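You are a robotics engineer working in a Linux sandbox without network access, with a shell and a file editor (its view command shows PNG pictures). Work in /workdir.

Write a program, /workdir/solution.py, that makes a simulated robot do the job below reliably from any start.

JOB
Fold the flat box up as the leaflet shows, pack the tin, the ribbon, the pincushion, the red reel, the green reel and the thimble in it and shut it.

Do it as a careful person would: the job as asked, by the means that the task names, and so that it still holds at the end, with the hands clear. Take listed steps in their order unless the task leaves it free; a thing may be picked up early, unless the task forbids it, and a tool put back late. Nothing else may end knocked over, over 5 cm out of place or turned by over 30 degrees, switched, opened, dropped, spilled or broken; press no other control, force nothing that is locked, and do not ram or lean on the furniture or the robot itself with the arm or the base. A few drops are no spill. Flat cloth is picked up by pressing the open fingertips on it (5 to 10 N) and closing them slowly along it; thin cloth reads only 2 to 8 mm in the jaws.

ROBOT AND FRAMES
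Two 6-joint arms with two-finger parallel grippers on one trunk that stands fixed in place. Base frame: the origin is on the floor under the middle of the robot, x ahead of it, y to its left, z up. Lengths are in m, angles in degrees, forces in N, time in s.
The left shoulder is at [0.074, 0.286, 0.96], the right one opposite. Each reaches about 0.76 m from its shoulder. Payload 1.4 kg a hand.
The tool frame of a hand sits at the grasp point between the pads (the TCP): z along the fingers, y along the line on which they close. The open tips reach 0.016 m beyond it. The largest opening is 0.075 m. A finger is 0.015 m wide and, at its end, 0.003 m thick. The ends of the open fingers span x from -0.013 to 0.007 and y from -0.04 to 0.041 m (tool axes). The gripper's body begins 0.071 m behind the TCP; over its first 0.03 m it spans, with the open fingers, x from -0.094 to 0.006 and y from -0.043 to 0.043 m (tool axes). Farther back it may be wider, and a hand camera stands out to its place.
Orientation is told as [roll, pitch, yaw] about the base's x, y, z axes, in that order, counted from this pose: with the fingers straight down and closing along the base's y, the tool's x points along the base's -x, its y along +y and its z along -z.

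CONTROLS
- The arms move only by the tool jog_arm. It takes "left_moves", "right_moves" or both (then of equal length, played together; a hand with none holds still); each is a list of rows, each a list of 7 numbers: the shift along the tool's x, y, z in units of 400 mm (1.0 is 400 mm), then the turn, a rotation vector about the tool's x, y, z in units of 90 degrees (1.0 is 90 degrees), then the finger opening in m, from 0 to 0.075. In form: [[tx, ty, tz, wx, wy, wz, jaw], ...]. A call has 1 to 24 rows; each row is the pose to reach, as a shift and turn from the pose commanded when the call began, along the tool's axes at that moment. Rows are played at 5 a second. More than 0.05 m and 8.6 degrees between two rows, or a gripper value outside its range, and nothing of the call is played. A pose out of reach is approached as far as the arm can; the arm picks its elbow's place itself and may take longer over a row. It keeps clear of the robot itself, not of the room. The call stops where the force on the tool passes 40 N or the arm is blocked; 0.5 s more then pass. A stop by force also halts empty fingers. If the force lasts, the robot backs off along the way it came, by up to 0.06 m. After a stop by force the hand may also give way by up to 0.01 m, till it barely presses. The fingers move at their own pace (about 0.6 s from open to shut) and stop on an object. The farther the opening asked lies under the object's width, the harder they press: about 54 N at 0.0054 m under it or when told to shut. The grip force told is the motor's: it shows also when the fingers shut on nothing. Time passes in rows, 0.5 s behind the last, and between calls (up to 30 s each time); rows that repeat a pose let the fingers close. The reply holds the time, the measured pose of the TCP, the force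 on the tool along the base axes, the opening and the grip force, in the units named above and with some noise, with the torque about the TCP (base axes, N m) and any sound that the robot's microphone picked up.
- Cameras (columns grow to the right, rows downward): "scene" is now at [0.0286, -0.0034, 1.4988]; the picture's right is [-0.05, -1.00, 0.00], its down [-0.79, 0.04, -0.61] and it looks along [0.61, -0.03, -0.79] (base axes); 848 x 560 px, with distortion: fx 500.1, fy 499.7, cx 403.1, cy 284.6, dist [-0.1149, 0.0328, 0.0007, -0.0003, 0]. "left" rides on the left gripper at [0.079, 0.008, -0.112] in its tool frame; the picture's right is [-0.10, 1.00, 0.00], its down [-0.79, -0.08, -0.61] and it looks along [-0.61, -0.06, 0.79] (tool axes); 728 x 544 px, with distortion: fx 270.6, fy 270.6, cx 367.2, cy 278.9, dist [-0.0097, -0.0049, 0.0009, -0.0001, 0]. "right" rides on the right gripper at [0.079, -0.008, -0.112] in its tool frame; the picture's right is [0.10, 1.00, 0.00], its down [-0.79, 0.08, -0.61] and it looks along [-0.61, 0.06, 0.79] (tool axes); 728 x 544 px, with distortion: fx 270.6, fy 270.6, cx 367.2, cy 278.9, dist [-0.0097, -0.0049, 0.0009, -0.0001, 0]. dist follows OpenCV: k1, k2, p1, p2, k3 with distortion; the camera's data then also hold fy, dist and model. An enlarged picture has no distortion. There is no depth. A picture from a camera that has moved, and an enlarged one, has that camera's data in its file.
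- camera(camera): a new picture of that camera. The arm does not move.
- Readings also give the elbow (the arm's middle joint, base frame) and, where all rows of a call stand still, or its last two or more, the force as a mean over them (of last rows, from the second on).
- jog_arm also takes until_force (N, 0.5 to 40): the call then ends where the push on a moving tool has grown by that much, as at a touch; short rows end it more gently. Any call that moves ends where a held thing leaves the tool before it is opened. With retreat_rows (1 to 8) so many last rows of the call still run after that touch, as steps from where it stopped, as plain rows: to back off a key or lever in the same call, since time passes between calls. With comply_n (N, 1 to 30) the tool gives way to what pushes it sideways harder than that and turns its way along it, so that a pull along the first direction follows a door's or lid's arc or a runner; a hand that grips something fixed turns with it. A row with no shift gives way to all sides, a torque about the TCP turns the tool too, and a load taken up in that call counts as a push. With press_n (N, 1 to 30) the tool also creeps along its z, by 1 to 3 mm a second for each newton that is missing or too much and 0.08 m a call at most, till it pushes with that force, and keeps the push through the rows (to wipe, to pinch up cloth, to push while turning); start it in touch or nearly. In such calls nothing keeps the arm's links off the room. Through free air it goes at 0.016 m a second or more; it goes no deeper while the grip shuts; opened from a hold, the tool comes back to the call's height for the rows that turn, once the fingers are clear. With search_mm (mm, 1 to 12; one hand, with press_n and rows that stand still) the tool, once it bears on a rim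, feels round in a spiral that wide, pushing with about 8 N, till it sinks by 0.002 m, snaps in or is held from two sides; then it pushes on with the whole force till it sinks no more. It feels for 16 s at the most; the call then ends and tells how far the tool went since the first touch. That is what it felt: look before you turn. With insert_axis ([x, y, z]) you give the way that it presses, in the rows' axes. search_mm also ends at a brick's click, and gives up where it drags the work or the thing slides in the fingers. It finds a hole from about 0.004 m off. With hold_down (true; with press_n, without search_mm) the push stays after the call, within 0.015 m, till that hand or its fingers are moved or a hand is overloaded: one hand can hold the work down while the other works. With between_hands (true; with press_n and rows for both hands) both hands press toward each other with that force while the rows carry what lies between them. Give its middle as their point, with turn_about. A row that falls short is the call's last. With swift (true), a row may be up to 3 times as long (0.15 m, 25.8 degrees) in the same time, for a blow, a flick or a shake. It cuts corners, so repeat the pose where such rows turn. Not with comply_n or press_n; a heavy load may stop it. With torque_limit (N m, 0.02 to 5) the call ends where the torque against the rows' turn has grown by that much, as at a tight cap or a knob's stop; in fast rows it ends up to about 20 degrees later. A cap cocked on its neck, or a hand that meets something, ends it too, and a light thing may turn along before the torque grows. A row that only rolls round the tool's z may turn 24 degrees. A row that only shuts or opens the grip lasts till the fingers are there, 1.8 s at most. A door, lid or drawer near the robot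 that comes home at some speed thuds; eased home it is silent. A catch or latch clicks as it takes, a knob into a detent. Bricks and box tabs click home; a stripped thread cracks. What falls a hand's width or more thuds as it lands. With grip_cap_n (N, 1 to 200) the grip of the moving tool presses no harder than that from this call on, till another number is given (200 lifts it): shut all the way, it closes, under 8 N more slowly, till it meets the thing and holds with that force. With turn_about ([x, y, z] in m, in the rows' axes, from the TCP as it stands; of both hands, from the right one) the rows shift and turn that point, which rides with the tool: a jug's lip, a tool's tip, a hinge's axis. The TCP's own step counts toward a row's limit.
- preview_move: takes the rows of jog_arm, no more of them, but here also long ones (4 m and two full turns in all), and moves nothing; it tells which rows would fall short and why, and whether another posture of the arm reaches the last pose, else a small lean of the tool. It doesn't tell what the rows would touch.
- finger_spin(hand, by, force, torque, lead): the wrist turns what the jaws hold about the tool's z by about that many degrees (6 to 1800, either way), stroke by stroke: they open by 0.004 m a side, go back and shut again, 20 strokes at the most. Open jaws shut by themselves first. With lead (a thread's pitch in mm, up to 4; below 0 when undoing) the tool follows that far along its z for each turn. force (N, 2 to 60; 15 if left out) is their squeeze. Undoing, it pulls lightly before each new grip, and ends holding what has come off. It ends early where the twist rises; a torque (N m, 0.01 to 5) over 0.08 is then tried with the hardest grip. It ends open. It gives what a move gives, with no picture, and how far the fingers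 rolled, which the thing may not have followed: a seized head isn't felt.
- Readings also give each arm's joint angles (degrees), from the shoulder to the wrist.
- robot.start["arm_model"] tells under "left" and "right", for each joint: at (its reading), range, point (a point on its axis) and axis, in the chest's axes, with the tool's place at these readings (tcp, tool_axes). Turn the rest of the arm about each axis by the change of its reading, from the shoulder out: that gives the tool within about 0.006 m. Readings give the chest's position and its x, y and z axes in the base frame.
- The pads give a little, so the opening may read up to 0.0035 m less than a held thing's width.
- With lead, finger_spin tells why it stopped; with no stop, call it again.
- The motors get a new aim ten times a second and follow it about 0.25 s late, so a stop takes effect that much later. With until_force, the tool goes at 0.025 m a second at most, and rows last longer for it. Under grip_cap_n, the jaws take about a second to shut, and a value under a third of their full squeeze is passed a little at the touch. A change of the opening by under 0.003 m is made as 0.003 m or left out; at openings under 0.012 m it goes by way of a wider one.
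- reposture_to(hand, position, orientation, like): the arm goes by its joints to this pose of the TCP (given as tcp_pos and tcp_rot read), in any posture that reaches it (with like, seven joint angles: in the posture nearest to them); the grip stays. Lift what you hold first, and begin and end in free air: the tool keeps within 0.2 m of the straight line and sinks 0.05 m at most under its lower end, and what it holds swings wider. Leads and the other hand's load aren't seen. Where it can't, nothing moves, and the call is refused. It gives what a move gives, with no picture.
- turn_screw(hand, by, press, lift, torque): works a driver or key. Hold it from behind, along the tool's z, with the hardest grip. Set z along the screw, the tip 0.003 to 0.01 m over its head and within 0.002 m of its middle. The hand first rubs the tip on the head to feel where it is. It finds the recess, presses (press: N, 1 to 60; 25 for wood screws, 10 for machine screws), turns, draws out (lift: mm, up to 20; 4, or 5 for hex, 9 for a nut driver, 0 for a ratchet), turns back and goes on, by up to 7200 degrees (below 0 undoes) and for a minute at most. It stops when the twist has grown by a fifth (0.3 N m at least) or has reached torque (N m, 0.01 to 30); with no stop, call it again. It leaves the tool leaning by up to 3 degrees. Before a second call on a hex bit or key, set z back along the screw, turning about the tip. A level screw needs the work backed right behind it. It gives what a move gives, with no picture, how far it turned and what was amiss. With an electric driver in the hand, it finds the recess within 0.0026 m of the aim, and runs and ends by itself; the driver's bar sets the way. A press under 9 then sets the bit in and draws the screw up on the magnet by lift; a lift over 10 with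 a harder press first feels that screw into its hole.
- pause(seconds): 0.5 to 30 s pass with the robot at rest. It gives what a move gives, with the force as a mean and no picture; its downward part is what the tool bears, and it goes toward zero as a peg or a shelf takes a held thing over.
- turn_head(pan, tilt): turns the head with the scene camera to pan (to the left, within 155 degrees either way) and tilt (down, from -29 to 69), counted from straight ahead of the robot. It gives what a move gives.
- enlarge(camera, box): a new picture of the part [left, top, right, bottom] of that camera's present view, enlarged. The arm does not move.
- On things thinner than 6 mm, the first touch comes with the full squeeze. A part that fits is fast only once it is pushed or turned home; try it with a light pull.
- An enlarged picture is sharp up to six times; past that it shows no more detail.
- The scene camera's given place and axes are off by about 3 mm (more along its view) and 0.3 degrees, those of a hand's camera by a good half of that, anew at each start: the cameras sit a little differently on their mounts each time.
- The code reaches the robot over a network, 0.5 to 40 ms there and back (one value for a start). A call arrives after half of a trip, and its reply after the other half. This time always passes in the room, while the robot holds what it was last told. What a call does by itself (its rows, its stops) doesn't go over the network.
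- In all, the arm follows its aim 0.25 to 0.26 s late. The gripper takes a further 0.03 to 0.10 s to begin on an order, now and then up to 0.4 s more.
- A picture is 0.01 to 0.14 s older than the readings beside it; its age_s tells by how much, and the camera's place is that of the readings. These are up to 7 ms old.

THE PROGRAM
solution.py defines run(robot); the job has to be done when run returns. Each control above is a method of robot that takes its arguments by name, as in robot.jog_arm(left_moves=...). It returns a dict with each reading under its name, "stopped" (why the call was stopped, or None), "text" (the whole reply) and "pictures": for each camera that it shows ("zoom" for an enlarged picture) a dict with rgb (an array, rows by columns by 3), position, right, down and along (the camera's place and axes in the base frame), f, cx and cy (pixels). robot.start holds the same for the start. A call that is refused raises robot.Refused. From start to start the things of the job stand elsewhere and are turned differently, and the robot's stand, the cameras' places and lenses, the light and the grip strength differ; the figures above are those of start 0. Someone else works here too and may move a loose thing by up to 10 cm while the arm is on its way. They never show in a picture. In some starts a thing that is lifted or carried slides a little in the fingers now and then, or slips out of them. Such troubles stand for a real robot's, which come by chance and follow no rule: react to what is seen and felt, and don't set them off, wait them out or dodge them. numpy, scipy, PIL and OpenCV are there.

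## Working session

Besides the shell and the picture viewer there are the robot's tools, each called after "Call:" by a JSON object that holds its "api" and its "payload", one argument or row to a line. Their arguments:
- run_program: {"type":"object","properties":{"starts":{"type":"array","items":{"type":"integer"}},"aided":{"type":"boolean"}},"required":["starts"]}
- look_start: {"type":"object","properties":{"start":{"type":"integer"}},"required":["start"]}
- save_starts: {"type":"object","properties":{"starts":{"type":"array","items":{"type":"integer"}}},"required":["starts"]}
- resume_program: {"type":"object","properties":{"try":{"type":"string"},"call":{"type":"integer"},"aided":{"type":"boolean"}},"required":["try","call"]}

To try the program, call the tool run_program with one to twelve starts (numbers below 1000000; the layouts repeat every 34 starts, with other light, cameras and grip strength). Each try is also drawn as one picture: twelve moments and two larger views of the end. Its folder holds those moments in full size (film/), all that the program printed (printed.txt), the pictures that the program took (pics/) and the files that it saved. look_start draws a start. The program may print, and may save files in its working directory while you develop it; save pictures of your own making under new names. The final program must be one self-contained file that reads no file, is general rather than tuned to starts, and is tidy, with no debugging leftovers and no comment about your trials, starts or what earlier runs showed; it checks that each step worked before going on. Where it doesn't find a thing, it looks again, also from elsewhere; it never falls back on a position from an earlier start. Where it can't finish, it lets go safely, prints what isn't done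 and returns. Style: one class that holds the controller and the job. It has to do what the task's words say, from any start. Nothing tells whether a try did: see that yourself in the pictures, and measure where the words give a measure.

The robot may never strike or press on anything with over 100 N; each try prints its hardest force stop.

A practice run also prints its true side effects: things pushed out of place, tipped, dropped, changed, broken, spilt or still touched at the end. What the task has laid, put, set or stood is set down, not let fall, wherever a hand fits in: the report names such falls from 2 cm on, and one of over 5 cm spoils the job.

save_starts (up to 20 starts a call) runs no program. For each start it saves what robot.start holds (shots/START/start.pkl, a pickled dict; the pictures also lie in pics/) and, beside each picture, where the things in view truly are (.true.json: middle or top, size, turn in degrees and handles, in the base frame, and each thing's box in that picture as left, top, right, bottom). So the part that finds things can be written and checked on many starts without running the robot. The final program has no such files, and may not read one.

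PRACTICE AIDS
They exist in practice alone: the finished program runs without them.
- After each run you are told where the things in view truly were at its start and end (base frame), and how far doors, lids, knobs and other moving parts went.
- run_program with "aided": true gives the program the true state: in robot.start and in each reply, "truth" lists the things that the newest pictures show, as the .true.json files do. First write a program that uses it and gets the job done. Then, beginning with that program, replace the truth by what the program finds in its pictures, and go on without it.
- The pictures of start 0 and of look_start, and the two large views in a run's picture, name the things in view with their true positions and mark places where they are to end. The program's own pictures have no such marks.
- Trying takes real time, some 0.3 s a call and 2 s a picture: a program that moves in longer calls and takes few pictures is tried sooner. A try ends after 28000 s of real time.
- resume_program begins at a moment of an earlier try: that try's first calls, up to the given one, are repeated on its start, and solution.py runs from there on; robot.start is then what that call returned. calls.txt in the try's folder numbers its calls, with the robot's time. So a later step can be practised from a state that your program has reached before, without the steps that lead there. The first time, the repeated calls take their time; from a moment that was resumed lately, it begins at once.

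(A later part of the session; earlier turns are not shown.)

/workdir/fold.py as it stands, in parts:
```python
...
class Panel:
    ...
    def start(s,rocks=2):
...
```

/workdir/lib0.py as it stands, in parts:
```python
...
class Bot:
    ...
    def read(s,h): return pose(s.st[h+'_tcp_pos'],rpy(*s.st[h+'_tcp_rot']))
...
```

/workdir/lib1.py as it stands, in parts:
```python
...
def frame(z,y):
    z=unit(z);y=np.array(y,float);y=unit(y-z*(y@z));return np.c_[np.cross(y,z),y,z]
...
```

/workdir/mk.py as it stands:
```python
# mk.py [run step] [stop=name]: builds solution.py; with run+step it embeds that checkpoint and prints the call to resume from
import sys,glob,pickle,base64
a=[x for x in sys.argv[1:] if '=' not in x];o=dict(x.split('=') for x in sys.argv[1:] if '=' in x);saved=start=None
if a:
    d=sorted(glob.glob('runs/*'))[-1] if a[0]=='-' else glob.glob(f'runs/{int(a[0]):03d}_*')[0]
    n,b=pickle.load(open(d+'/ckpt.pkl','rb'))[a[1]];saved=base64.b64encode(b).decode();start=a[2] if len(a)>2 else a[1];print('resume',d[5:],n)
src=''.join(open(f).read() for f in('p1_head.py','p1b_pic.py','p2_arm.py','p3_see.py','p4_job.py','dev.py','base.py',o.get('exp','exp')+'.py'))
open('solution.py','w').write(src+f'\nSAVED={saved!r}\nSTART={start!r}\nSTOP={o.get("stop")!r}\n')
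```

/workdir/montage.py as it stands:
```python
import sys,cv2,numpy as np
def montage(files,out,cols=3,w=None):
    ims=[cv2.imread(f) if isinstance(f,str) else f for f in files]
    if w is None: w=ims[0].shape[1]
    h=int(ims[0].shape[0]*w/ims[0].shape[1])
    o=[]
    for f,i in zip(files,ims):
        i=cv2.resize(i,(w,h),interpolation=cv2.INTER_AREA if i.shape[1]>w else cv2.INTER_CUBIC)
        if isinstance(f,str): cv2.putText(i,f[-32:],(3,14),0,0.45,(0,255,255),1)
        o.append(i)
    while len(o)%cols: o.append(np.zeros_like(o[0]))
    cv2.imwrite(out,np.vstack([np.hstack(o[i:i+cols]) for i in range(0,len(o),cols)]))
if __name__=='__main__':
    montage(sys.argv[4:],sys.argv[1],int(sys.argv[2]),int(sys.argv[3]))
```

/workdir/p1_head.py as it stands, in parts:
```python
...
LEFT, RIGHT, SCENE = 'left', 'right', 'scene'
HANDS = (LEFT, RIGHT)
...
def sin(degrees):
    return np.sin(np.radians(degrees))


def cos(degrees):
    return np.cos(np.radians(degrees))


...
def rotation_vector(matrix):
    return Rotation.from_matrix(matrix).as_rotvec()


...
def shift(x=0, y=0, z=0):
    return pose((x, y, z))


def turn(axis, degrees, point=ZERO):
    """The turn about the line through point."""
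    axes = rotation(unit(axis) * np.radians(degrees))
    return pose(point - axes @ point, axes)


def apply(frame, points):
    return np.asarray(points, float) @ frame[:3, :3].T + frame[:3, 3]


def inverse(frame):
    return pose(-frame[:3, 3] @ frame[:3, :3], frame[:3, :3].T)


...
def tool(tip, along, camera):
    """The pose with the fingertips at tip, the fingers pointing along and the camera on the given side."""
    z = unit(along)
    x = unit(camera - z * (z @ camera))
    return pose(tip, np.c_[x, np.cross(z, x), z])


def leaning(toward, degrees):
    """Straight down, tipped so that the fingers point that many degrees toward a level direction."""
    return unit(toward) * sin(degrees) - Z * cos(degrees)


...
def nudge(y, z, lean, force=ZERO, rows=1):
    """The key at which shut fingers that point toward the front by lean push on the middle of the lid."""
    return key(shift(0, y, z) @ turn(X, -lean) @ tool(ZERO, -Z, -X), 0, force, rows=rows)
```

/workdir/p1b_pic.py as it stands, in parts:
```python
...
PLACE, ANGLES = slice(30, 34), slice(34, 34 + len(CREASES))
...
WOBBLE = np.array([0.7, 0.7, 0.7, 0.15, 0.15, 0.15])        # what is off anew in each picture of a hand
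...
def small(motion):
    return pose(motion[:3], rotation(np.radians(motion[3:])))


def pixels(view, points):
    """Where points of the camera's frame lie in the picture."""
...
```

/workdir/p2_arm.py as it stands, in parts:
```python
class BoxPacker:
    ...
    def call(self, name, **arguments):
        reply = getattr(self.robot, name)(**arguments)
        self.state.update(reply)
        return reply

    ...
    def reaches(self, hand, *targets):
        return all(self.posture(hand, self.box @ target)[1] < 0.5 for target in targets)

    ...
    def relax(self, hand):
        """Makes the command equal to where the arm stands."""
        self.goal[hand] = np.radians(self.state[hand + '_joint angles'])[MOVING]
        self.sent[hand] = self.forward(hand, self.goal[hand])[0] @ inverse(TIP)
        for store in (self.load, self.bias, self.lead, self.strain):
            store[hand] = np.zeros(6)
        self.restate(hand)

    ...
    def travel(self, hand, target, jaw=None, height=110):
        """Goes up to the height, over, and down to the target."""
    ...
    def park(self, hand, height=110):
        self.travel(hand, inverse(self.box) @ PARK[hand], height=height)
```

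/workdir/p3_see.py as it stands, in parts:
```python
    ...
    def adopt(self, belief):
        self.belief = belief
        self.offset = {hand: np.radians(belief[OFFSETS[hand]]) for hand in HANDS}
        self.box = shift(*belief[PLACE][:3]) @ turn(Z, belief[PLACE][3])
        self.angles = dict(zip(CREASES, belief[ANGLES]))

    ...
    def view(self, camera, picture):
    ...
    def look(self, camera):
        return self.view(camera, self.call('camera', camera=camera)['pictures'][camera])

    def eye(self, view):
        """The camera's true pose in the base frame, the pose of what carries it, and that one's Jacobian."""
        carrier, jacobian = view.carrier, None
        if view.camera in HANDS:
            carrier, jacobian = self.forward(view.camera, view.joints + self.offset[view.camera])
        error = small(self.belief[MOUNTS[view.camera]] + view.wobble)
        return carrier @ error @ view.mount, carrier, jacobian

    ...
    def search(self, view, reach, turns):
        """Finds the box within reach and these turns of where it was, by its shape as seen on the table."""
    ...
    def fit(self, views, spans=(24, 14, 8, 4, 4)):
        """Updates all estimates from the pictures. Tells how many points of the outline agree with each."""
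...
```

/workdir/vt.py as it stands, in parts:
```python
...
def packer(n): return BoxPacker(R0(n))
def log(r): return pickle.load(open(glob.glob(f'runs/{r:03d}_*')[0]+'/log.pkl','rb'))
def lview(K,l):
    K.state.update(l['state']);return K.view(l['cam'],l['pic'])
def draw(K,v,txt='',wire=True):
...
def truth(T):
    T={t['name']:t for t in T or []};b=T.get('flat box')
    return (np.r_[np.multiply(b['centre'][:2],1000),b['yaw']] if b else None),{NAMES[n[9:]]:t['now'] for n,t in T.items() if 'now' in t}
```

View /workdir/tmp/m1.png

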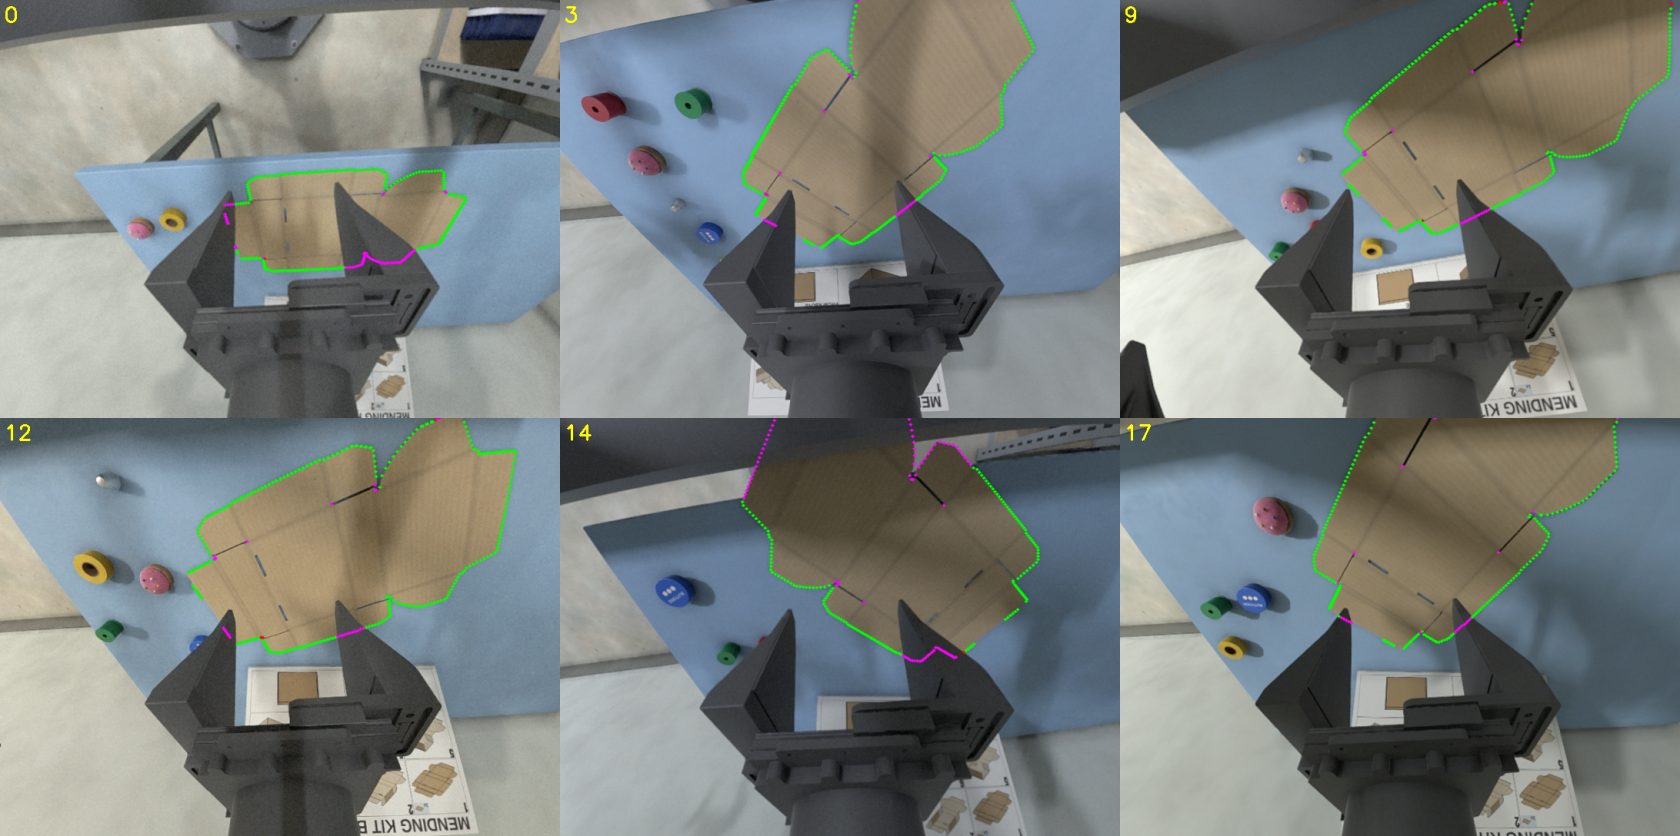

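```bash
cd /workdir && python3 - <<'E'
s=open('p3_see.py').read()
s=s.replace("""    def eye(self, view):""","""    def close_up(self, corner, opposite):
        \"\"\"An enlarged picture of the space between two points of the base frame.\"\"\"
        points = np.array(np.meshgrid(*zip(corner, opposite))).reshape(3, -1).T
        at = pixels(self.overview, apply(inverse(self.eye(self.overview)[0]), points))
        box = np.clip([at.min(0), at.max(0)], 0, self.overview.rgb.shape[1::-1]).ravel()
        return self.view(SCENE, self.call('enlarge', camera=SCENE, box=box.tolist())['pictures']['zoom'])

    def eye(self, view):""")
open('p3_see.py','w').write(s)
E
cat > ecal.py <<'E'
def begin(s):
    for h in HANDS: s.relax(h)
    s.view(LEFT,s.robot.start['pictures'][LEFT])
    s.call('turn_head',pan=8,tilt=60)
    for h in HANDS: s.park(h)
    s.overview=s.look(SCENE);s.search(s.overview,270,np.arange(-180,180,4))
    c=s.box[:3,3];v=s.close_up(c-(230,290,0),c+(230,330,0));print(s.fit([v],(14,8,4)),s.belief[PLACE]);s.close_up((190,-330,740),(830,130,770))
def poses(h):
    B=shift(400,170,740)
    def hold(x,y,z,heading,lean,roll):
        t=X*cos(heading)+Y*sin(heading);return tool((x,y,z),leaning(t,lean),-t)@turn(Z,roll)
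    if h==LEFT: P=[tool((0,60,200),-Z,Y),tool((0,0,200),-Z,-X),tool((90,0,60),-Z,Y),tool((-110,0,60),-Z,Y),tool((-80,20,60),leaning(-Y,25),Y),tool((60,-80,60),-Z,Y),tool((60,-80,60),-Z,-Y),tool((-70,90,60),-Z,-Y),tool((-70,-90,60),-Z,-X),
        tool((90,140,60),leaning(-Y,25),Y),tool((0,230,60),-Z,-X),nudge(200,60,47)[0],nudge(20,80,47)[0],tool((0,250,130),leaning(-Y,10),Y),tool((0,60,200),-Z,Y)]
    else: P=[tool((0,-130,200),leaning(Y,20),-Y),tool((-30,-130,180),leaning(X,15),-X),hold(-30,-30,60,88,40,-70),hold(22,-30,60,92,45,50),hold(10,-150,60,75,51,85),nudge(-150,60,-47)[0],nudge(-50,90,-36)[0],nudge(-50,60,-5)[0],
        tool((-35,-130,60),leaning(X,50),-X),tool((15,-130,60),leaning(X,15),-X),hold(-40,90,60,73,46,-30),hold(26,70,60,62,40,60),tool((0,-250,100),leaning(X,20),-X),tool((60,-250,100),leaning(Y,20),-Y),tool((0,-130,200),leaning(Y,20),-Y)]
    return [inverse(G)@B@p for p in P for G in[np.eye(4)]]
def cal(s):
    for h in HANDS:
        for i,p in enumerate(poses(h)):
            t=inverse(s.box)@p
            if not s.reaches(h,t): print('skip',h,i);continue
            s.travel(h,t,50,60);s.call('pause',seconds=.5);s.call('camera',camera=h)
        s.park(h)
STEPS=[('begin',begin),('cal',cal)]
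E
python3 mk.py exp=ecal; python3 dry.py -v 2>&1 | tail -20
```

```text
   restate r(-131,-329,268.5) e(0,-0,0) w74.9 f(0,-0,-0)
[185] [364.5 100.5 739.1  -2.9]
  begin    cmd 167/3 slip 167/3 cplate 92/5 hands 167/3 low 215/3/l far 407/3 
skip right 7
  cal      cmd 195/118 slip 197/118 cplate 41/110 hands 193/118 low 57/110/r far 543/20 
```

Call:
{"api": "run_program", "payload": {
  "starts": [19,12,10],
  "aided": true
}}

```text
start 19: the program ran to its end; ended at 166 s after 140 calls; force stops 0; side effects: none; picture: runs/058_start19/film.png
truly, at the start (base frame, m): flat box middle [0.356, 0.097, 0.741], turned -3.0 degrees; tin middle [0.455, -0.147, 0.75], turned -59.0 degrees; flat box inside top [0.356, 0.099, 0.743], turned -3.0 degrees; ribbon middle [0.536, -0.123, 0.75], turned -149.0 degrees; pincushion middle [0.611, -0.041, 0.754], turned -13.0 degrees; red reel middle [0.578, -0.215, 0.755], turned -128.0 degrees; green reel middle [0.695, -0.074, 0.755], turned -25.0 degrees; thimble middle [0.322, -0.168, 0.751], turned -140.0 degrees; flat box left side middle [0.243, 0.103, 0.741], turned to -0.0 degrees (shut 90.0, open 0.0); flat box back wall middle [0.361, 0.19, 0.741], turned to -0.0 degrees (shut 90.0, open 0.0); flat box left back ear middle [0.249, 0.196, 0.741], turned to 0.0 degrees (shut 90.0, open 0.0); flat box front wall middle [0.351, 0.004, 0.741], turned to -0.0 degrees (shut 90.0, open 0.0); flat box left front ear middle [0.238, 0.011, 0.741], turned to -0.0 degrees (shut 90.0, open 0.0); flat box wall top middle [0.349, -0.026, 0.741], turned to -0.0 degrees (shut 90.0, open 0.0); flat box right side middle [0.469, 0.091, 0.741], turned to -0.0 degrees (shut 90.0, open 0.0); flat box inner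 wall middle [0.347, -0.055, 0.741], turned to -0.0 degrees (shut 90.0, open 0.0)
truly, at the end (base frame, m): flat box middle [0.355, 0.093, 0.742], turned -4.0 degrees; tin middle [0.455, -0.147, 0.75], turned -59.0 degrees; flat box inside top [0.355, 0.095, 0.743], turned -4.0 degrees; ribbon middle [0.536, -0.123, 0.75], turned -149.0 degrees; pincushion middle [0.611, -0.041, 0.754], turned -13.0 degrees; red reel middle [0.578, -0.215, 0.755], turned -128.0 degrees; green reel middle [0.695, -0.074, 0.755], turned -25.0 degrees; thimble middle [0.322, -0.168, 0.751], turned -140.0 degrees; flat box lid flap middle [0.374, 0.357, 0.742], turned to 0.0 degrees (shut 90.0, open 0.0); flat box left lid wing middle [0.266, 0.284, 0.742], turned to 0.0 degrees (shut 90.0, open 0.0); flat box lid middle [0.368, 0.274, 0.742], turned to 0.0 degrees (shut 90.0, open 0.0); flat box right lid wing middle [0.469, 0.27, 0.742], turned to 0.0 degrees (shut 90.0, open 0.0); flat box left back ear middle [0.249, 0.194, 0.742], turned to 0.0 degrees (shut 90.0, open 0.0); flat box inner wall middle [0.344, -0.059, 0.742], turned to 0.0 degrees (shut 90.0, open 0.0); flat box back wall middle [0.361, 0.186, 0.742], turned to -0.0 degrees (shut 90.0, open 0.0); flat box wall top middle [0.346, -0.03, 0.742], turned to 0.0 degrees (shut 90.0, open 0.0)
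truly, parts that move: flat box left side turns from 90 (shut) to 0 (open) degrees: -0 at the start, -0 to -0 on the way, 0 at the end; flat box back wall turns from 90 (shut) to 0 (open) degrees: -0 at the start, -0 to -0 on the way, -0 at the end; flat box left back ear turns from 90 (shut) to 0 (open) degrees: 0 at the start, 0 to 0 on the way, 0 at the end; flat box front wall turns from 90 (shut) to 0 (open) degrees: -0 at the start, -0 to -0 on the way, -0 at the end; flat box left front ear turns from 90 (shut) to 0 (open) degrees: -0 at the start, -0 to -0 on the way, 0 at the end; flat box wall top turns from 90 (shut) to 0 (open) degrees: -0 at the start, -0 to -0 on the way, 0 at the end; flat box right side turns from 90 (shut) to 0 (open) degrees: -0 at the start, -0 to -0 on the way, 0 at the end; flat box inner wall turns from 90 (shut) to 0 (open) degrees: -0 at the start, -0 to -0 on the way, 0 at the end
# begin 0 t0
   restate r(-131,-329,268.5) e(0,0,0) w74.9 f(0,-0,-1)
[243] [365.9 101.2 739.4  -2.8]
# cal 10 t10
skip right 7
# end 140 t166

start 12: the program ran to its end; ended at 185 s after 176 calls; force stops 0; side effects: none; picture: runs/058_start12/film.png
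truly, at the start (base frame, m): flat box middle [0.418, 0.2, 0.741], turned 18.0 degrees; tin middle [0.547, -0.009, 0.75], turned 39.0 degrees; flat box inside top [0.417, 0.202, 0.743], turned 18.0 degrees; ribbon middle [0.373, -0.129, 0.75], turned 44.0 degrees; pincushion middle [0.4, -0.041, 0.754], turned 79.0 degrees; red reel middle [0.666, -0.07, 0.755], turned 89.0 degrees; green reel middle [0.491, -0.17, 0.755], turned -48.0 degrees; thimble middle [0.268, -0.048, 0.751], turned -135.0 degrees; flat box left side middle [0.31, 0.165, 0.741], turned to -0.0 degrees (shut 90.0, open 0.0); flat box left front ear middle [0.339, 0.077, 0.741], turned to -0.0 degrees (shut 90.0, open 0.0); flat box front wall middle [0.447, 0.112, 0.741], turned to -0.0 degrees (shut 90.0, open 0.0); flat box left back ear middle [0.281, 0.253, 0.741], turned to 0.0 degrees (shut 90.0, open 0.0); flat box wall top middle [0.456, 0.083, 0.741], turned to -0.0 degrees (shut 90.0, open 0.0); flat box back wall middle [0.389, 0.289, 0.741], turned to -0.0 degrees (shut 90.0, open 0.0); flat box inner wall middle [0.465, 0.055, 0.741], turned to -0.0 degrees (shut 90.0, open 0.0); flat box right side middle [0.525, 0.236, 0.741], turned to -0.0 degrees (shut 90.0, open 0.0)
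truly, at the end (base frame, m): flat box middle [0.418, 0.2, 0.741], turned 18.0 degrees; tin middle [0.547, -0.009, 0.75], turned 39.0 degrees; flat box inside top [0.417, 0.202, 0.743], turned 18.0 degrees; ribbon middle [0.373, -0.129, 0.75], turned 44.0 degrees; pincushion middle [0.4, -0.041, 0.754], turned 79.0 degrees; red reel middle [0.666, -0.07, 0.755], turned 89.0 degrees; green reel middle [0.491, -0.17, 0.755], turned -48.0 degrees; thimble middle [0.268, -0.048, 0.751], turned -135.0 degrees; flat box lid flap middle [0.335, 0.451, 0.741], turned to 0.0 degrees (shut 90.0, open 0.0); flat box lid middle [0.361, 0.372, 0.741], turned to -0.0 degrees (shut 90.0, open 0.0); flat box left lid wing middle [0.263, 0.343, 0.741], turned to 0.0 degrees (shut 90.0, open 0.0); flat box right lid wing middle [0.457, 0.407, 0.741], turned to 0.0 degrees (shut 90.0, open 0.0); flat box back wall middle [0.389, 0.289, 0.741], turned to -0.0 degrees (shut 90.0, open 0.0); flat box left back ear middle [0.281, 0.253, 0.741], turned to 0.0 degrees (shut 90.0, open 0.0); flat box right back ear middle [0.496, 0.323, 0.741], turned to 0.0 degrees (shut 90.0, open 0.0); flat box left side middle [0.31, 0.165, 0.741], turned to -0.0 degrees (shut 90.0, open 0.0)
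truly, parts that move: flat box left side turns from 90 (shut) to 0 (open) degrees: -0 at the start, -0 to -0 on the way, -0 at the end; flat box left front ear turns from 90 (shut) to 0 (open) degrees: -0 at the start, -0 to -0 on the way, -0 at the end; flat box front wall turns from 90 (shut) to 0 (open) degrees: -0 at the start, -0 to -0 on the way, -0 at the end; flat box left back ear turns from 90 (shut) to 0 (open) degrees: 0 at the start, 0 to 0 on the way, 0 at the end; flat box wall top turns from 90 (shut) to 0 (open) degrees: -0 at the start, -0 to -0 on the way, -0 at the end; flat box back wall turns from 90 (shut) to 0 (open) degrees: -0 at the start, -0 to -0 on the way, -0 at the end; flat box inner wall turns from 90 (shut) to 0 (open) degrees: -0 at the start, -0 to -0 on the way, -0 at the end; flat box right side turns from 90 (shut) to 0 (open) degrees: -0 at the start, -0 to -0 on the way, -0 at the end
# begin 0 t0
   restate r(-98,-257,198.4) e(0,0,1) w75.0 f(-0,-0,0)
[276] [423.5 202.6 740.9  18.2]
# cal 10 t9
skip right 7
# end 176 t185

start 10: the program ran to its end; ended at 165 s after 140 calls; force stops 0; side effects: none; picture: runs/058_start10/film.png
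truly, at the start (base frame, m): flat box middle [0.382, 0.175, 0.741], turned -12.0 degrees; tin middle [0.615, -0.177, 0.75], turned -142.0 degrees; flat box inside top [0.383, 0.177, 0.743], turned -12.0 degrees; ribbon middle [0.653, -0.07, 0.75], turned 104.0 degrees; pincushion middle [0.384, -0.096, 0.754], turned 104.0 degrees; red reel middle [0.484, -0.083, 0.755], turned 150.0 degrees; green reel middle [0.388, -0.181, 0.755], turned -129.0 degrees; thimble middle [0.283, -0.132, 0.751], turned 108.0 degrees; flat box front wall middle [0.362, 0.084, 0.741], turned to -0.0 degrees (shut 90.0, open 0.0); flat box left front ear middle [0.252, 0.109, 0.741], turned to -0.0 degrees (shut 90.0, open 0.0); flat box wall top middle [0.356, 0.055, 0.741], turned to -0.0 degrees (shut 90.0, open 0.0); flat box left side middle [0.272, 0.199, 0.741], turned to -0.0 degrees (shut 90.0, open 0.0); flat box inner wall middle [0.35, 0.026, 0.741], turned to -0.0 degrees (shut 90.0, open 0.0); flat box right front ear middle [0.473, 0.061, 0.741], turned to -0.0 degrees (shut 90.0, open 0.0); flat box left back ear middle [0.292, 0.29, 0.741], turned to 0.0 degrees (shut 90.0, open 0.0); flat box back wall middle [0.402, 0.266, 0.741], turned to -0.0 degrees (shut 90.0, open 0.0)
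truly, at the end (base frame, m): flat box middle [0.382, 0.175, 0.741], turned -12.0 degrees; tin middle [0.615, -0.177, 0.75], turned -142.0 degrees; flat box inside top [0.383, 0.177, 0.743], turned -12.0 degrees; ribbon middle [0.653, -0.07, 0.75], turned 104.0 degrees; pincushion middle [0.384, -0.096, 0.754], turned 104.0 degrees; red reel middle [0.484, -0.083, 0.755], turned 150.0 degrees; green reel middle [0.388, -0.181, 0.755], turned -129.0 degrees; thimble middle [0.283, -0.132, 0.751], turned 108.0 degrees; flat box left lid wing middle [0.322, 0.377, 0.741], turned to 0.0 degrees (shut 90.0, open 0.0); flat box lid flap middle [0.439, 0.434, 0.741], turned to 0.0 degrees (shut 90.0, open 0.0); flat box lid middle [0.421, 0.352, 0.741], turned to -0.0 degrees (shut 90.0, open 0.0); flat box left back ear middle [0.292, 0.29, 0.741], turned to 0.0 degrees (shut 90.0, open 0.0); flat box back wall middle [0.402, 0.266, 0.741], turned to -0.0 degrees (shut 90.0, open 0.0); flat box right lid wing middle [0.521, 0.334, 0.741], turned to 0.0 degrees (shut 90.0, open 0.0); flat box left side middle [0.272, 0.199, 0.741], turned to -0.0 degrees (shut 90.0, open 0.0); flat box right back ear middle [0.512, 0.242, 0.741], turned to 0.0 degrees (shut 90.0, open 0.0)
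truly, parts that move: flat box front wall turns from 90 (shut) to 0 (open) degrees: -0 at the start, -0 to -0 on the way, -0 at the end; flat box left front ear turns from 90 (shut) to 0 (open) degrees: -0 at the start, -0 to -0 on the way, -0 at the end; flat box wall top turns from 90 (shut) to 0 (open) degrees: -0 at the start, -0 to -0 on the way, -0 at the end; flat box left side turns from 90 (shut) to 0 (open) degrees: -0 at the start, -0 to -0 on the way, -0 at the end; flat box inner wall turns from 90 (shut) to 0 (open) degrees: -0 at the start, -0 to -0 on the way, -0 at the end; flat box right front ear turns from 90 (shut) to 0 (open) degrees: -0 at the start, -0 to -0 on the way, -0 at the end; flat box left back ear turns from 90 (shut) to 0 (open) degrees: 0 at the start, 0 to 0 on the way, 0 at the end; flat box back wall turns from 90 (shut) to 0 (open) degrees: -0 at the start, -0 to -0 on the way, -0 at the end
# begin 0 t0
   restate r(-113,-303,266.7) e(0,0,0) w75.0 f(0,0,0)
[281] [388.6 172.1 739.8 -12.2]
# cal 10 t9
skip right 7
# end 140 t165
```

```bash
cd /workdir && cat >> vt.py <<'E'
def log2(r,n): return pickle.load(open(f'runs/{r:03d}_start{n}/log.pkl','rb'))
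E
cat > tmp/t3.py <<'E'
exec(open('vt.py').read())
for n in (19,12):
    L=log2(58,n);print(n,[(l['count'],l['cam'][0],*truth(l['truth'])[0].astype(int)) if truth(l['truth'])[0] is not None else None for l in L])
E
python3 tmp/t3.py; cut -c1-110 runs/058_start12/calls.txt | sed -n '8,40p'
```

```text
19 [(8, 's', 356, 97, -3), (9, 's', 356, 97, -3), (10, 's', 356, 97, -3), (16, 'l', 356, 97, -3), (20, 'l', 356, 97, -3), (24, 'l', 356, 97, -3), (28, 'l', 356, 97, -3), (32, 'l', 356, 97, -3), (36, 'l', 356, 97, -3), (42, 'l', 356, 97, -3), (46, 'l', 356, 97, -3), (50, 'l', 356, 97, -3), (56, 'l', 356, 97, -3), (60, 'l', 356, 97, -3), (64, 'l', 356, 97, -3), (68, 'l', 356, 97, -3), (72, 'l', 356, 97, -3), (76, 'l', 356, 97, -3), (84, 'r', 356, 97, -3), (88, 'r', 356, 97, -3), (94, 'r', 356, 97, -3), (98, 'r', 356, 97, -3), (102, 'r', 355, 95, -3), (106, 'r', 355, 95, -3), (110, 'r', 355, 95, -3), (114, 'r', 355, 95, -3), (118, 'r', 355, 95, -3), (122, 'r', 355, 95, -3), (126, 'r', 355, 95, -3), (130, 'r', 355, 93, -4), (134, 'r', 355, 93, -4), (138, 'r', 355, 93, -4)]
12 [(8, 's', 418, 200, 18), (9, 's', 418, 200, 18), (10, 's', 418, 200, 18), (16, 'l', 418, 200, 18), (20, 'l', 418, 200, 18), (26, 'l', 418, 200, 18), (32, 'l', 418, 200, 18), (38, 'l', 418, 200, 18), (44, 'l', 418, 200, 18), (52, 'l', 418, 200, 18), (58, 'l', 418, 200, 18), (64, 'l', 418, 200, 18), (72, 'l', 418, 200, 18), (78, 'l', 418, 200, 18), (84, 'l', 418, 200, 18), (88, 'l', 418, 200, 18), (92, 'l', 418, 200, 18), (96, 'l', 418, 200, 18), (104, 'r', 418, 200, 18), (108, 'r', 418, 200, 18), (116, 'r', 418, 200, 18), (122, 'r', 418, 200, 18), (128, 'r', 418, 200, 18), (134, 'r', 418, 200, 18), (138, 'r', 418, 200, 18), (144, 'r', 418, 200, 18), (150, 'r', 418, 200, 18), (156, 'r', 418, 200, 18), (162,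 'r', 418, 200, 18), (166, 'r', 418, 200, 18), (170, 'r', 418, 200, 18), (174, 'r', 418, 200, 18)]
8 9.2 s camera
9 9.8 s enlarge
10 9.8 s enlarge
11 9.9 s preview_move
12 15.2 s jog_arm
13 15.3 s preview_move
14 16.8 s jog_arm
15 17.8 s pause
16 17.8 s camera
17 17.9 s preview_move
18 22.2 s jog_arm
19 23.2 s pause
20 23.2 s camera
21 23.2 s preview_move
22 27.4 s jog_arm
23 27.4 s preview_move
24 28.5 s jog_arm
25 29.5 s pause
26 29.5 s camera
27 29.5 s preview_move
28 32.6 s jog_arm
29 32.7 s preview_move
30 33.8 s jog_arm
31 34.8 s pause
32 34.8 s camera
33 34.8 s preview_move
34 37.0 s jog_arm
35 37.0 s preview_move
36 38.1 s jog_arm
37 39.1 s pause
38 39.1 s camera
39 39.1 s preview_move
40 42.7 s jog_arm
```

```bash
cd /workdir && cat > tmp/t4.py <<'E'
exec(open('vt.py').read())
D={}
for n in (19,12,10):
    L=log2(58,n);K=packer(n);K.view(LEFT,K.state['pictures'][LEFT])
    v=lview(K,L[0]);K.search(v,270,np.arange(-180,180,4));K.fit([lview(K,L[1])],(14,8,4));O=[];D[n]=[]
    print(n,K.belief[PLACE],truth(L[0]['truth'])[0])
    seen=set()
    for l in L[3:]:
        h=l['cam'];v=lview(K,l);T=truth(l['truth'])[0]
        if n==19 and l['count'] in(102,130): K.spread[30:34,30:34]+=np.diag([3,3,0,1.])**2
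        before=inverse(K.box)@K.eye(v)[1];c=K.fit([v],(24,14,8,4,4) if h in seen else(48,36,24,14,8,4,4));seen.add(h)
        # free fit
        keep=K.belief.copy(),K.spread.copy();W=WOBBLE.copy();w=v.wobble.copy();WOBBLE[:]=[20,20,20,5,5,5];K.fit([v],(4,4));WOBBLE[:]=W
        e,car,_=K.eye(v);true=inverse(K.box)@car@small(v.wobble);w2=v.wobble.copy();K.adopt(keep[0]);K.spread=keep[1]
        print(h[0],l['count'],c,'innov',(true-before)[:3,3],np.degrees(rotation_vector(true[:3,:3]@before[:3,:3].T)),'res',w2,'z%.0f'%true[2,3])
        if n==19 and l['count'] in(94,98,102,122,126,130): O.append(draw(K,v,str(l['count']),0))
    print(K.belief[:12],K.belief[12:30],K.belief[PLACE],T)
    if O: montage(O,'tmp/m1.png',3,520)
E
python3 tmp/t4.py
```

```text
19 [365.9 101.2 739.4  -2.8] [356.  97.  -3.]
l 16 [126] innov [ 5.4  8.  -1.8] [ 0.7 -0.2  4.7] res [-0.1  0.9  0.   0.2  0.   0. ] z195
l 20 [184] innov [1.7 0.4 0.2] [ 0.  -0.  -0.2] res [-0.6 -0.3 -0.  -0.   0.   0.1] z197
l 24 [130] innov [ 0.8 -0.5  0.4] [0.  0.7 0. ] res [-0.3  0.3  0.3  0.5  0.1 -0. ] z57
l 28 [90] innov [ 0.8  2.5 -1.5] [ 0.2  0.4 -0.1] res [0.3 0.8 1.  0.2 0.2 0.1] z58
l 32 [99] innov [ 0.5 -0.1 -0.1] [ 0.2  0.4 -0.2] res [-0.1  0.7 -0.1  0.4  0.2  0.1] z60
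l 36 [83] innov [ 0.  -0.1 -0.7] [-0.3  0.2 -0.2] res [-0.1  0.2  0.8  0.2 -0.2  0.1] z58
l 42 [69] innov [-0.3 -1.1 -1.7] [-0.2  0.3 -0.5] res [ 0.6  0.   1.1 -0.3  0.1  0.4] z51
l 46 [110] innov [2.3 0.2 0.1] [-0.2  0.  -0.1] res [ 0.3 -1.   0.1 -0.1  0.2  0.1] z57
l 50 [134] innov [ 1.5  0.8 -1.1] [-0.1 -0.3  0.2] res [-1.2  0.4  1.   0.1 -0.2 -0.2] z56
l 56 [163] innov [ 2.  -1.1  0.4] [-0.   0.2 -0.2] res [-0.7  1.3  0.3  0.2  0.   0.1] z59
l 60 [130] innov [ 1.1 -1.7 -1.5] [-0.4 -0.  -0.1] res [-0.6 -1.2  1.3  0.3 -0.   0.1] z54
l 64 [168] innov [ 1.9  0.3 -1. ] [ 0.1 -0.4 -0.3] res [-1.5  0.5  0.4 -0.1 -0.1  0.4] z60
l 68 [101] innov [ 1.5  0.1 -1.3] [-0.1 -0.  -0.3] res [-1.5  0.8  0.8  0.1  0.2  0.3] z75
l 72 [120] innov [-0.3  0.1  0.5] [-0.2 -0.2  0. ] res [ 0.1 -0.4 -0.5 -0.2 -0.1 -0. ] z127
l 76 [126] innov [-0.6 -1.   0.3] [-0.1  0.3 -0.2] res [-0.9 -0.6 -0.4  0.3 -0.1  0.2] z199
r 84 [148] innov [ -0.2 -19.3  -4.3] [-3.9  4.4 -3.6] res [-1.2 -2.2 -0.9 -0.6  0.3  0.2] z192
r 88 [131] innov [ 2.3  0.7 -4.6] [ 0.6 -0.4  0. ] res [ 0.4 -0.8  3.1 -0.4 -0.4 -0.1] z163
r 94 [90] innov [ 5.6 -4.8 -1.1] [-0.5  1.5  0.4] res [ 4.1 -0.6 -1.7 -0.7 -0.8  0.3] z39
r 98 [127] innov [-2.5  0.7  1. ] [-0.5  0.7  0.6] res [ 1.1  0.2 -0.8 -0.1  0.7 -0. ] z48
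r 102 [118] innov [ 5.   3.9 -1.6] [0.4 0.4 1.3] res [-3.1 -0.7  1.4 -0.3  0.7 -0.1] z40
r 106 [148] innov [ 2.8 -0.1  0.9] [-0.1  0.4 -0. ] res [-0.9  0.6 -0.8  0.1  0.1  0.3] z52
r 110 [133] innov [-1.4 -2.6  0.1] [-0.2 -0.  -0.3] res [ 0.9 -1.6 -0.7  0.1 -0.2  0.1] z80
r 114 [114] innov [ 2.4 -0.5 -2.1] [ 0.9 -0.2  0.1] res [ 0.3 -0.5  2.5 -0.4 -0.1  0.3] z39
r 118 [94] innov [0.5 0.3 0.9] [ 0.  -0.5 -0.3] res [-0.1  0.1 -0.8  0.  -0.5  0.3] z55
r 122 [96] innov [ 0.7 -2.8 -3.1] [-0.2  0.4  0.2] res [ 2.9  0.4  0.6 -0.4  0.1  0.1] z37
r 126 [91] innov [-3.6 -0.7 -3. ] [0.2 0.1 0.8] res [ 3.1 -1.7  0.7 -0.3  0.4 -0.5] z41
r 130 [101] innov [ 4.9  4.8 -1.5] [ 0.8 -0.7  0.5] res [-0.5 -0.2  1.7 -0.8 -0.7  0. ] z88
r 134 [188] innov [-0.4  2.1  2.5] [ 0.3 -0.2 -0.1] res [-1.5  0.5 -2.   0.3 -0.3 -0.1] z93
r 138 [144] innov [-4.9 -1.4  1.9] [ 0.1 -0.3  0.2] res [ 0.4  3.7 -1.4  0.3 -0.1 -0.1] z185
[ 0.7 -0.1  0.7 -0.3  0.6  4.  -1.9  0.7  0.6  3.8 -0.2  3.8] [ -0.4  -0.2   0.1   0.1  -0.1  -0.    3.7   1.2  -3.   -0.1  -0.   -0.  -11.8  -3.6   6.    0.1  -0.   -1.1] [345.3  87.1 740.3  -5.2] [355.  93.  -4.]
12 [423.5 202.6 740.9  18.2] [418. 200.  18.]
l 16 [187] innov [5.8 6.2 5.4] [ 0.6 -0.2  3.1] res [ 0.1  0.8 -0.2  0.2 -0.   0. ] z201
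l 20 [218] innov [-2.7 -2.6 -0.7] [-0.  -0.6 -0.1] res [ 1.1 -0.9  0.6 -0.1 -0.3  0. ] z202
l 26 [88] innov [ 1.3  3.  -1.1] [0.1 0.6 0.1] res [ 1.7 -0.   0.2  0.4 -0.1 -0.1] z62
l 32 [83] innov [ 0.9  5.8 -1.2] [ 0.1  0.1 -0. ] res [ 1.6  0.1  0.6 -0.   0.   0. ] z62
l 38 [97] innov [0.2 0.5 0.5] [ 0.1  0.  -0.3] res [ 0.1  0.2 -0.6  0.2  0.1  0.2] z63
l 44 [92] innov [ 0.5  1.1 -1.6] [ 0.3  0.2 -0.1] res [0.8 0.1 1.  0.2 0.2 0.1] z58
l 52 [149] innov [-2.3 -2.  -1.4] [ 0.2  0.1 -0.3] res [ 1.2  0.7  0.7 -0.1 -0.1  0.3] z56
l 58 [104] innov [ 0.8 -2.   0.9] [-0.4 -0.1 -0.2] res [ 1.4 -0.8 -0.8  0.2  0.3  0.2] z63
l 64 [118] innov [ 1.1  0.5 -1.5] [ 0.4 -0.2  0.1] res [-0.9  0.5  1.5 -0.4 -0.1 -0.1] z58
l 72 [167] innov [ 0.  -0.8  1.4] [-0.3  0.1 -0.2] res [-0.7 -0.  -0.6  0.  -0.3  0.2] z63
l 78 [108] innov [ 0.9 -3.7 -0.7] [-0.8 -0.  -0.2] res [-1.2 -2.1  0.4  0.6 -0.3  0.3] z59
l 84 [174] innov [ 2.3 -0.  -1.7] [-0.5 -0.4 -0.2] res [-2.   1.4  0.7  0.3 -0.2  0.5] z61
l 88 [125] innov [ 0.9  0.4 -1.6] [ 0.1 -0.3 -0.1] res [-0.8  1.1  0.3 -0.2 -0.1  0.2] z78
l 92 [201] innov [ 0.9 -1.1 -0.7] [-0.6 -0.  -0.1] res [-0.5  0.8  0.6 -0.2 -0.5  0.1] z129
l 96 [184] innov [-1.3 -1.8  0.7] [ 0.2 -0.  -0.1] res [-2.  -0.8 -0.8  0.   0.2  0.1] z201
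r 104 [211] innov [-2.9  5.2 -2.4] [ 1.3 -0.2  1.3] res [ 0.6  0.6  0.6  0.1 -0.1 -0.1] z201
r 108 [195] innov [-1.9 -2.1 -3.7] [ 0.2 -0.5 -0.2] res [ 0.8 -1.3  2.6 -0.3 -0.3  0.1] z171
r 116 [149] innov [ 4.  -1.3 -0.8] [-0.3 -0.  -0.1] res [ 1.6  0.  -0.2 -0.2  0.1 -0. ] z59
r 122 [176] innov [-0.5 -0.9 -1.2] [-0.  -0.4  0.4] res [ 0.6 -0.8 -0.2 -0.1  0.1 -0.5] z61
r 128 [153] innov [ 0.9 -1.4  0.2] [ 0.  -0.4  0.3] res [-1.1 -0.2 -0.4 -0.2  0.1 -0.3] z56
r 134 [229] innov [ 0.5 -1.2  0.3] [ 0.  -0.4  0.2] res [-0.7 -0.2 -0.8 -0.1 -0.  -0.3] z61
r 138 [198] innov [ 0.3 -2.7 -1.6] [ 0.  -0.3 -0.2] res [-1.  -2.5 -0.2 -0.1 -0.3 -0. ] z90
r 144 [138] innov [ 2.4 -2.  -2. ] [ 0.3 -0.4  0.3] res [-0.4 -1.   3.5 -0.4 -0.2 -0. ] z52
r 150 [108] innov [ 0.2 -0.1 -1. ] [-0.  -0.6 -0.1] res [ 0.1 -0.1  1.1 -0.1 -0.6  0.1] z57
r 156 [138] innov [ 0.9 -2.5 -2.9] [-0.1  0.2  0.2] res [ 3.1 -0.1  0.4 -0.2  0.1 -0.1] z59
r 162 [114] innov [-1.2 -0.2 -2.7] [-0.   0.2  0.7] res [ 1.3 -1.7  1.  -0.2  0.5 -0.4] z60
r 166 [114] innov [1.  0.8 1. ] [ 0.4 -0.5  0.1] res [-0.7  0.8 -0.8 -0.5 -0.3  0. ] z98
r 170 [137] innov [1.1 1.5 2. ] [ 0.2 -0.3 -0.1] res [-1.9 -0.4 -1.4  0.3 -0.2 -0. ] z100
r 174 [203] innov [-1.1  1.   0.6] [ 0.1 -0.1  0.1] res [-0.8  1.1 -0.3  0.  -0.1 -0.1] z198
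[-0.7 -0.1  0.5  0.   0.4  3.   0.   0.8 -0.  -1.  -1.6 -1.5] [ 3.  -0.1 -2.2  0.1 -0.2 -0.   0.3  0.3 -1.  -0.2 -0.1 -0.  -2.9 -3.3 -5.  -0.2 -0.2  0.8] [415.5 204.  737.4  19.1] [418. 200.  18.]
10 [388.6 172.1 739.8 -12.2] [382. 175. -12.]
l 16 [179] innov [ 7.2 -1.7  3.2] [ 0.2 -2.3  0.2] res [-0.1 -0.3 -0.1 -0.1  0.  -0. ] z202
l 20 [220] innov [-2.1 -1.1 -1.2] [ 0.3 -0.3 -0.1] res [ 1.  -0.2  0.5 -0.1 -0.2  0.1] z199
l 24 [117] innov [ 0.1  3.4 -1.5] [-0.   0.3  0. ] res [ 1.4  0.1  0.4  0.2  0.  -0. ] z62
l 28 [109] innov [-1.1  2.3 -0.9] [ 0.2 -0.   0.1] res [ 0.3 -0.   0.6 -0.1  0.2 -0.1] z60
l 32 [124] innov [-0.5  0.1  0.4] [-0.1 -0.3 -0.2] res [ 0.  -0.2 -0.3 -0.1 -0.1  0.2] z63
l 36 [99] innov [ 0.3  2.2 -0.2] [ 0.3 -0.2  0.1] res [ 1.7  0.1 -0.3 -0.3  0.3 -0.1] z63
l 42 [133] innov [-0.4 -3.  -1.1] [ 0.2  0.4 -0.5] res [ 1.9  0.3  0.8 -0.3 -0.3  0.5] z57
l 46 [141] innov [ 1.  -3.   1.6] [-0.2 -0.1 -0.2] res [ 2.2 -0.7 -1.5  0.   0.2  0.1] z63
l 50 [170] innov [ 1.   1.2 -0.4] [ 0.2 -0.2  0.1] res [-1.   0.7  0.5 -0.1 -0.2 -0.1] z59
l 56 [175] innov [ 0.6 -0.7  1.1] [-0.3 -0.4 -0.1] res [-0.7  0.2 -0.1 -0.3 -0.2  0.2] z62
l 60 [149] innov [ 0.9 -3.1 -1.1] [-0.5 -0.5 -0.3] res [ 0.1 -2.1  0.7  0.6 -0.5  0.3] z57
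l 64 [163] innov [ 0.8  0.2 -2.5] [ 0.  -0.9 -0.1] res [-0.8  1.4  1.7  0.2 -0.4  0.6] z54
l 68 [112] innov [ 1.1  2.1 -1. ] [ 0.  -0.  -0.2] res [-1.5  1.7 -0.8  0.   0.1  0.1] z75
l 72 [171] innov [ 1.6 -0.4 -0.3] [-0.5 -0.4 -0.2] res [-0.5  0.9  0.2 -0.3 -0.5  0.2] z128
l 76 [180] innov [-1.  -1.5  0.8] [0.1 0.  0. ] res [-1.2 -1.2 -0.8 -0.   0.1 -0. ] z200
r 84 [233] innov [ 3.2 12.6 -1. ] [ 2.2 -2.   4.7] res [ 0.1 -0.2  0.2 -0.  -0.   0. ] z202
r 88 [183] innov [ 2.7 -3.  -2.2] [-0.3  0.4 -0.3] res [-0.8 -0.8  1.4  0.   0.1  0.2] z172
r 94 [133] innov [ 2.9  0.3 -0.7] [-0.1 -0.4 -0.1] res [ 0.9  0.3 -0.1 -0.1  0.2 -0.1] z63
r 98 [165] innov [ 1.  -2.   0.6] [ 0.2 -0.2  0.3] res [ 0.5 -0.4 -1.4 -0.1  0.  -0.3] z62
r 102 [147] innov [-0.2  0.2  0.7] [ 0.  -0.1  0.2] res [ 0.1  0.4 -0.1 -0.   0.1 -0.2] z56
r 106 [162] innov [-0.2  0.3  1.8] [ 0.2 -0.2  0.1] res [ 0.2  1.4 -0.6 -0.1 -0.1 -0.2] z62
r 110 [160] innov [ 1.3 -1.5 -0.5] [ 0.  -0.2 -0. ] res [-0.8 -1.4 -0.6  0.  -0.2 -0.1] z92
r 114 [142] innov [ 3.  -2.5 -1.2] [-0.1  0.1  0.1] res [-0.3 -1.6  2.6 -0.   0.1 -0. ] z55
r 118 [108] innov [ 1.1  0.2 -1.1] [ 0.4 -0.3  0.1] res [-0.7 -0.2  1.3 -0.3 -0.4 -0. ] z60
r 122 [139] innov [ 3.  -1.1 -1.3] [-0.4 -0.   0.1] res [ 2.3 -1.1  0.  -0.3  0.3 -0.1] z66
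r 126 [122] innov [-1.7 -0.4 -2.2] [-0.1 -0.1  0.3] res [ 2.  -0.8  0.7  0.   0.1 -0.3] z62
r 130 [114] innov [ 0.3  2.1 -0.8] [ 0.6 -0.1  0.1] res [-0.4  1.7  0.9 -0.5 -0.2  0.1] z98
r 134 [125] innov [-0.7  2.5  1.2] [0.3 0.1 0. ] res [-2.6 -0.3 -0.3  0.1 -0.2 -0. ] z101
r 138 [233] innov [-1.6  0.7  1.2] [ 0.1 -0.1 -0. ] res [-1.5  1.1 -0.7  0.1 -0.1 -0. ] z203
[-0.2 -0.4  1.1 -2.7  0.1 -0.2 -0.3  0.7 -0.4 -1.8 -1.2 -5.1] [ 2.1  0.2 -1.5 -0.2 -0.2 -0.  -1.8  1.   1.1 -0.  -0.  -0.   0.7  1.9 -1.5 -0.1 -0.2  0.1] [387.8 175.2 737.2 -12.1] [382. 175. -12.]
```

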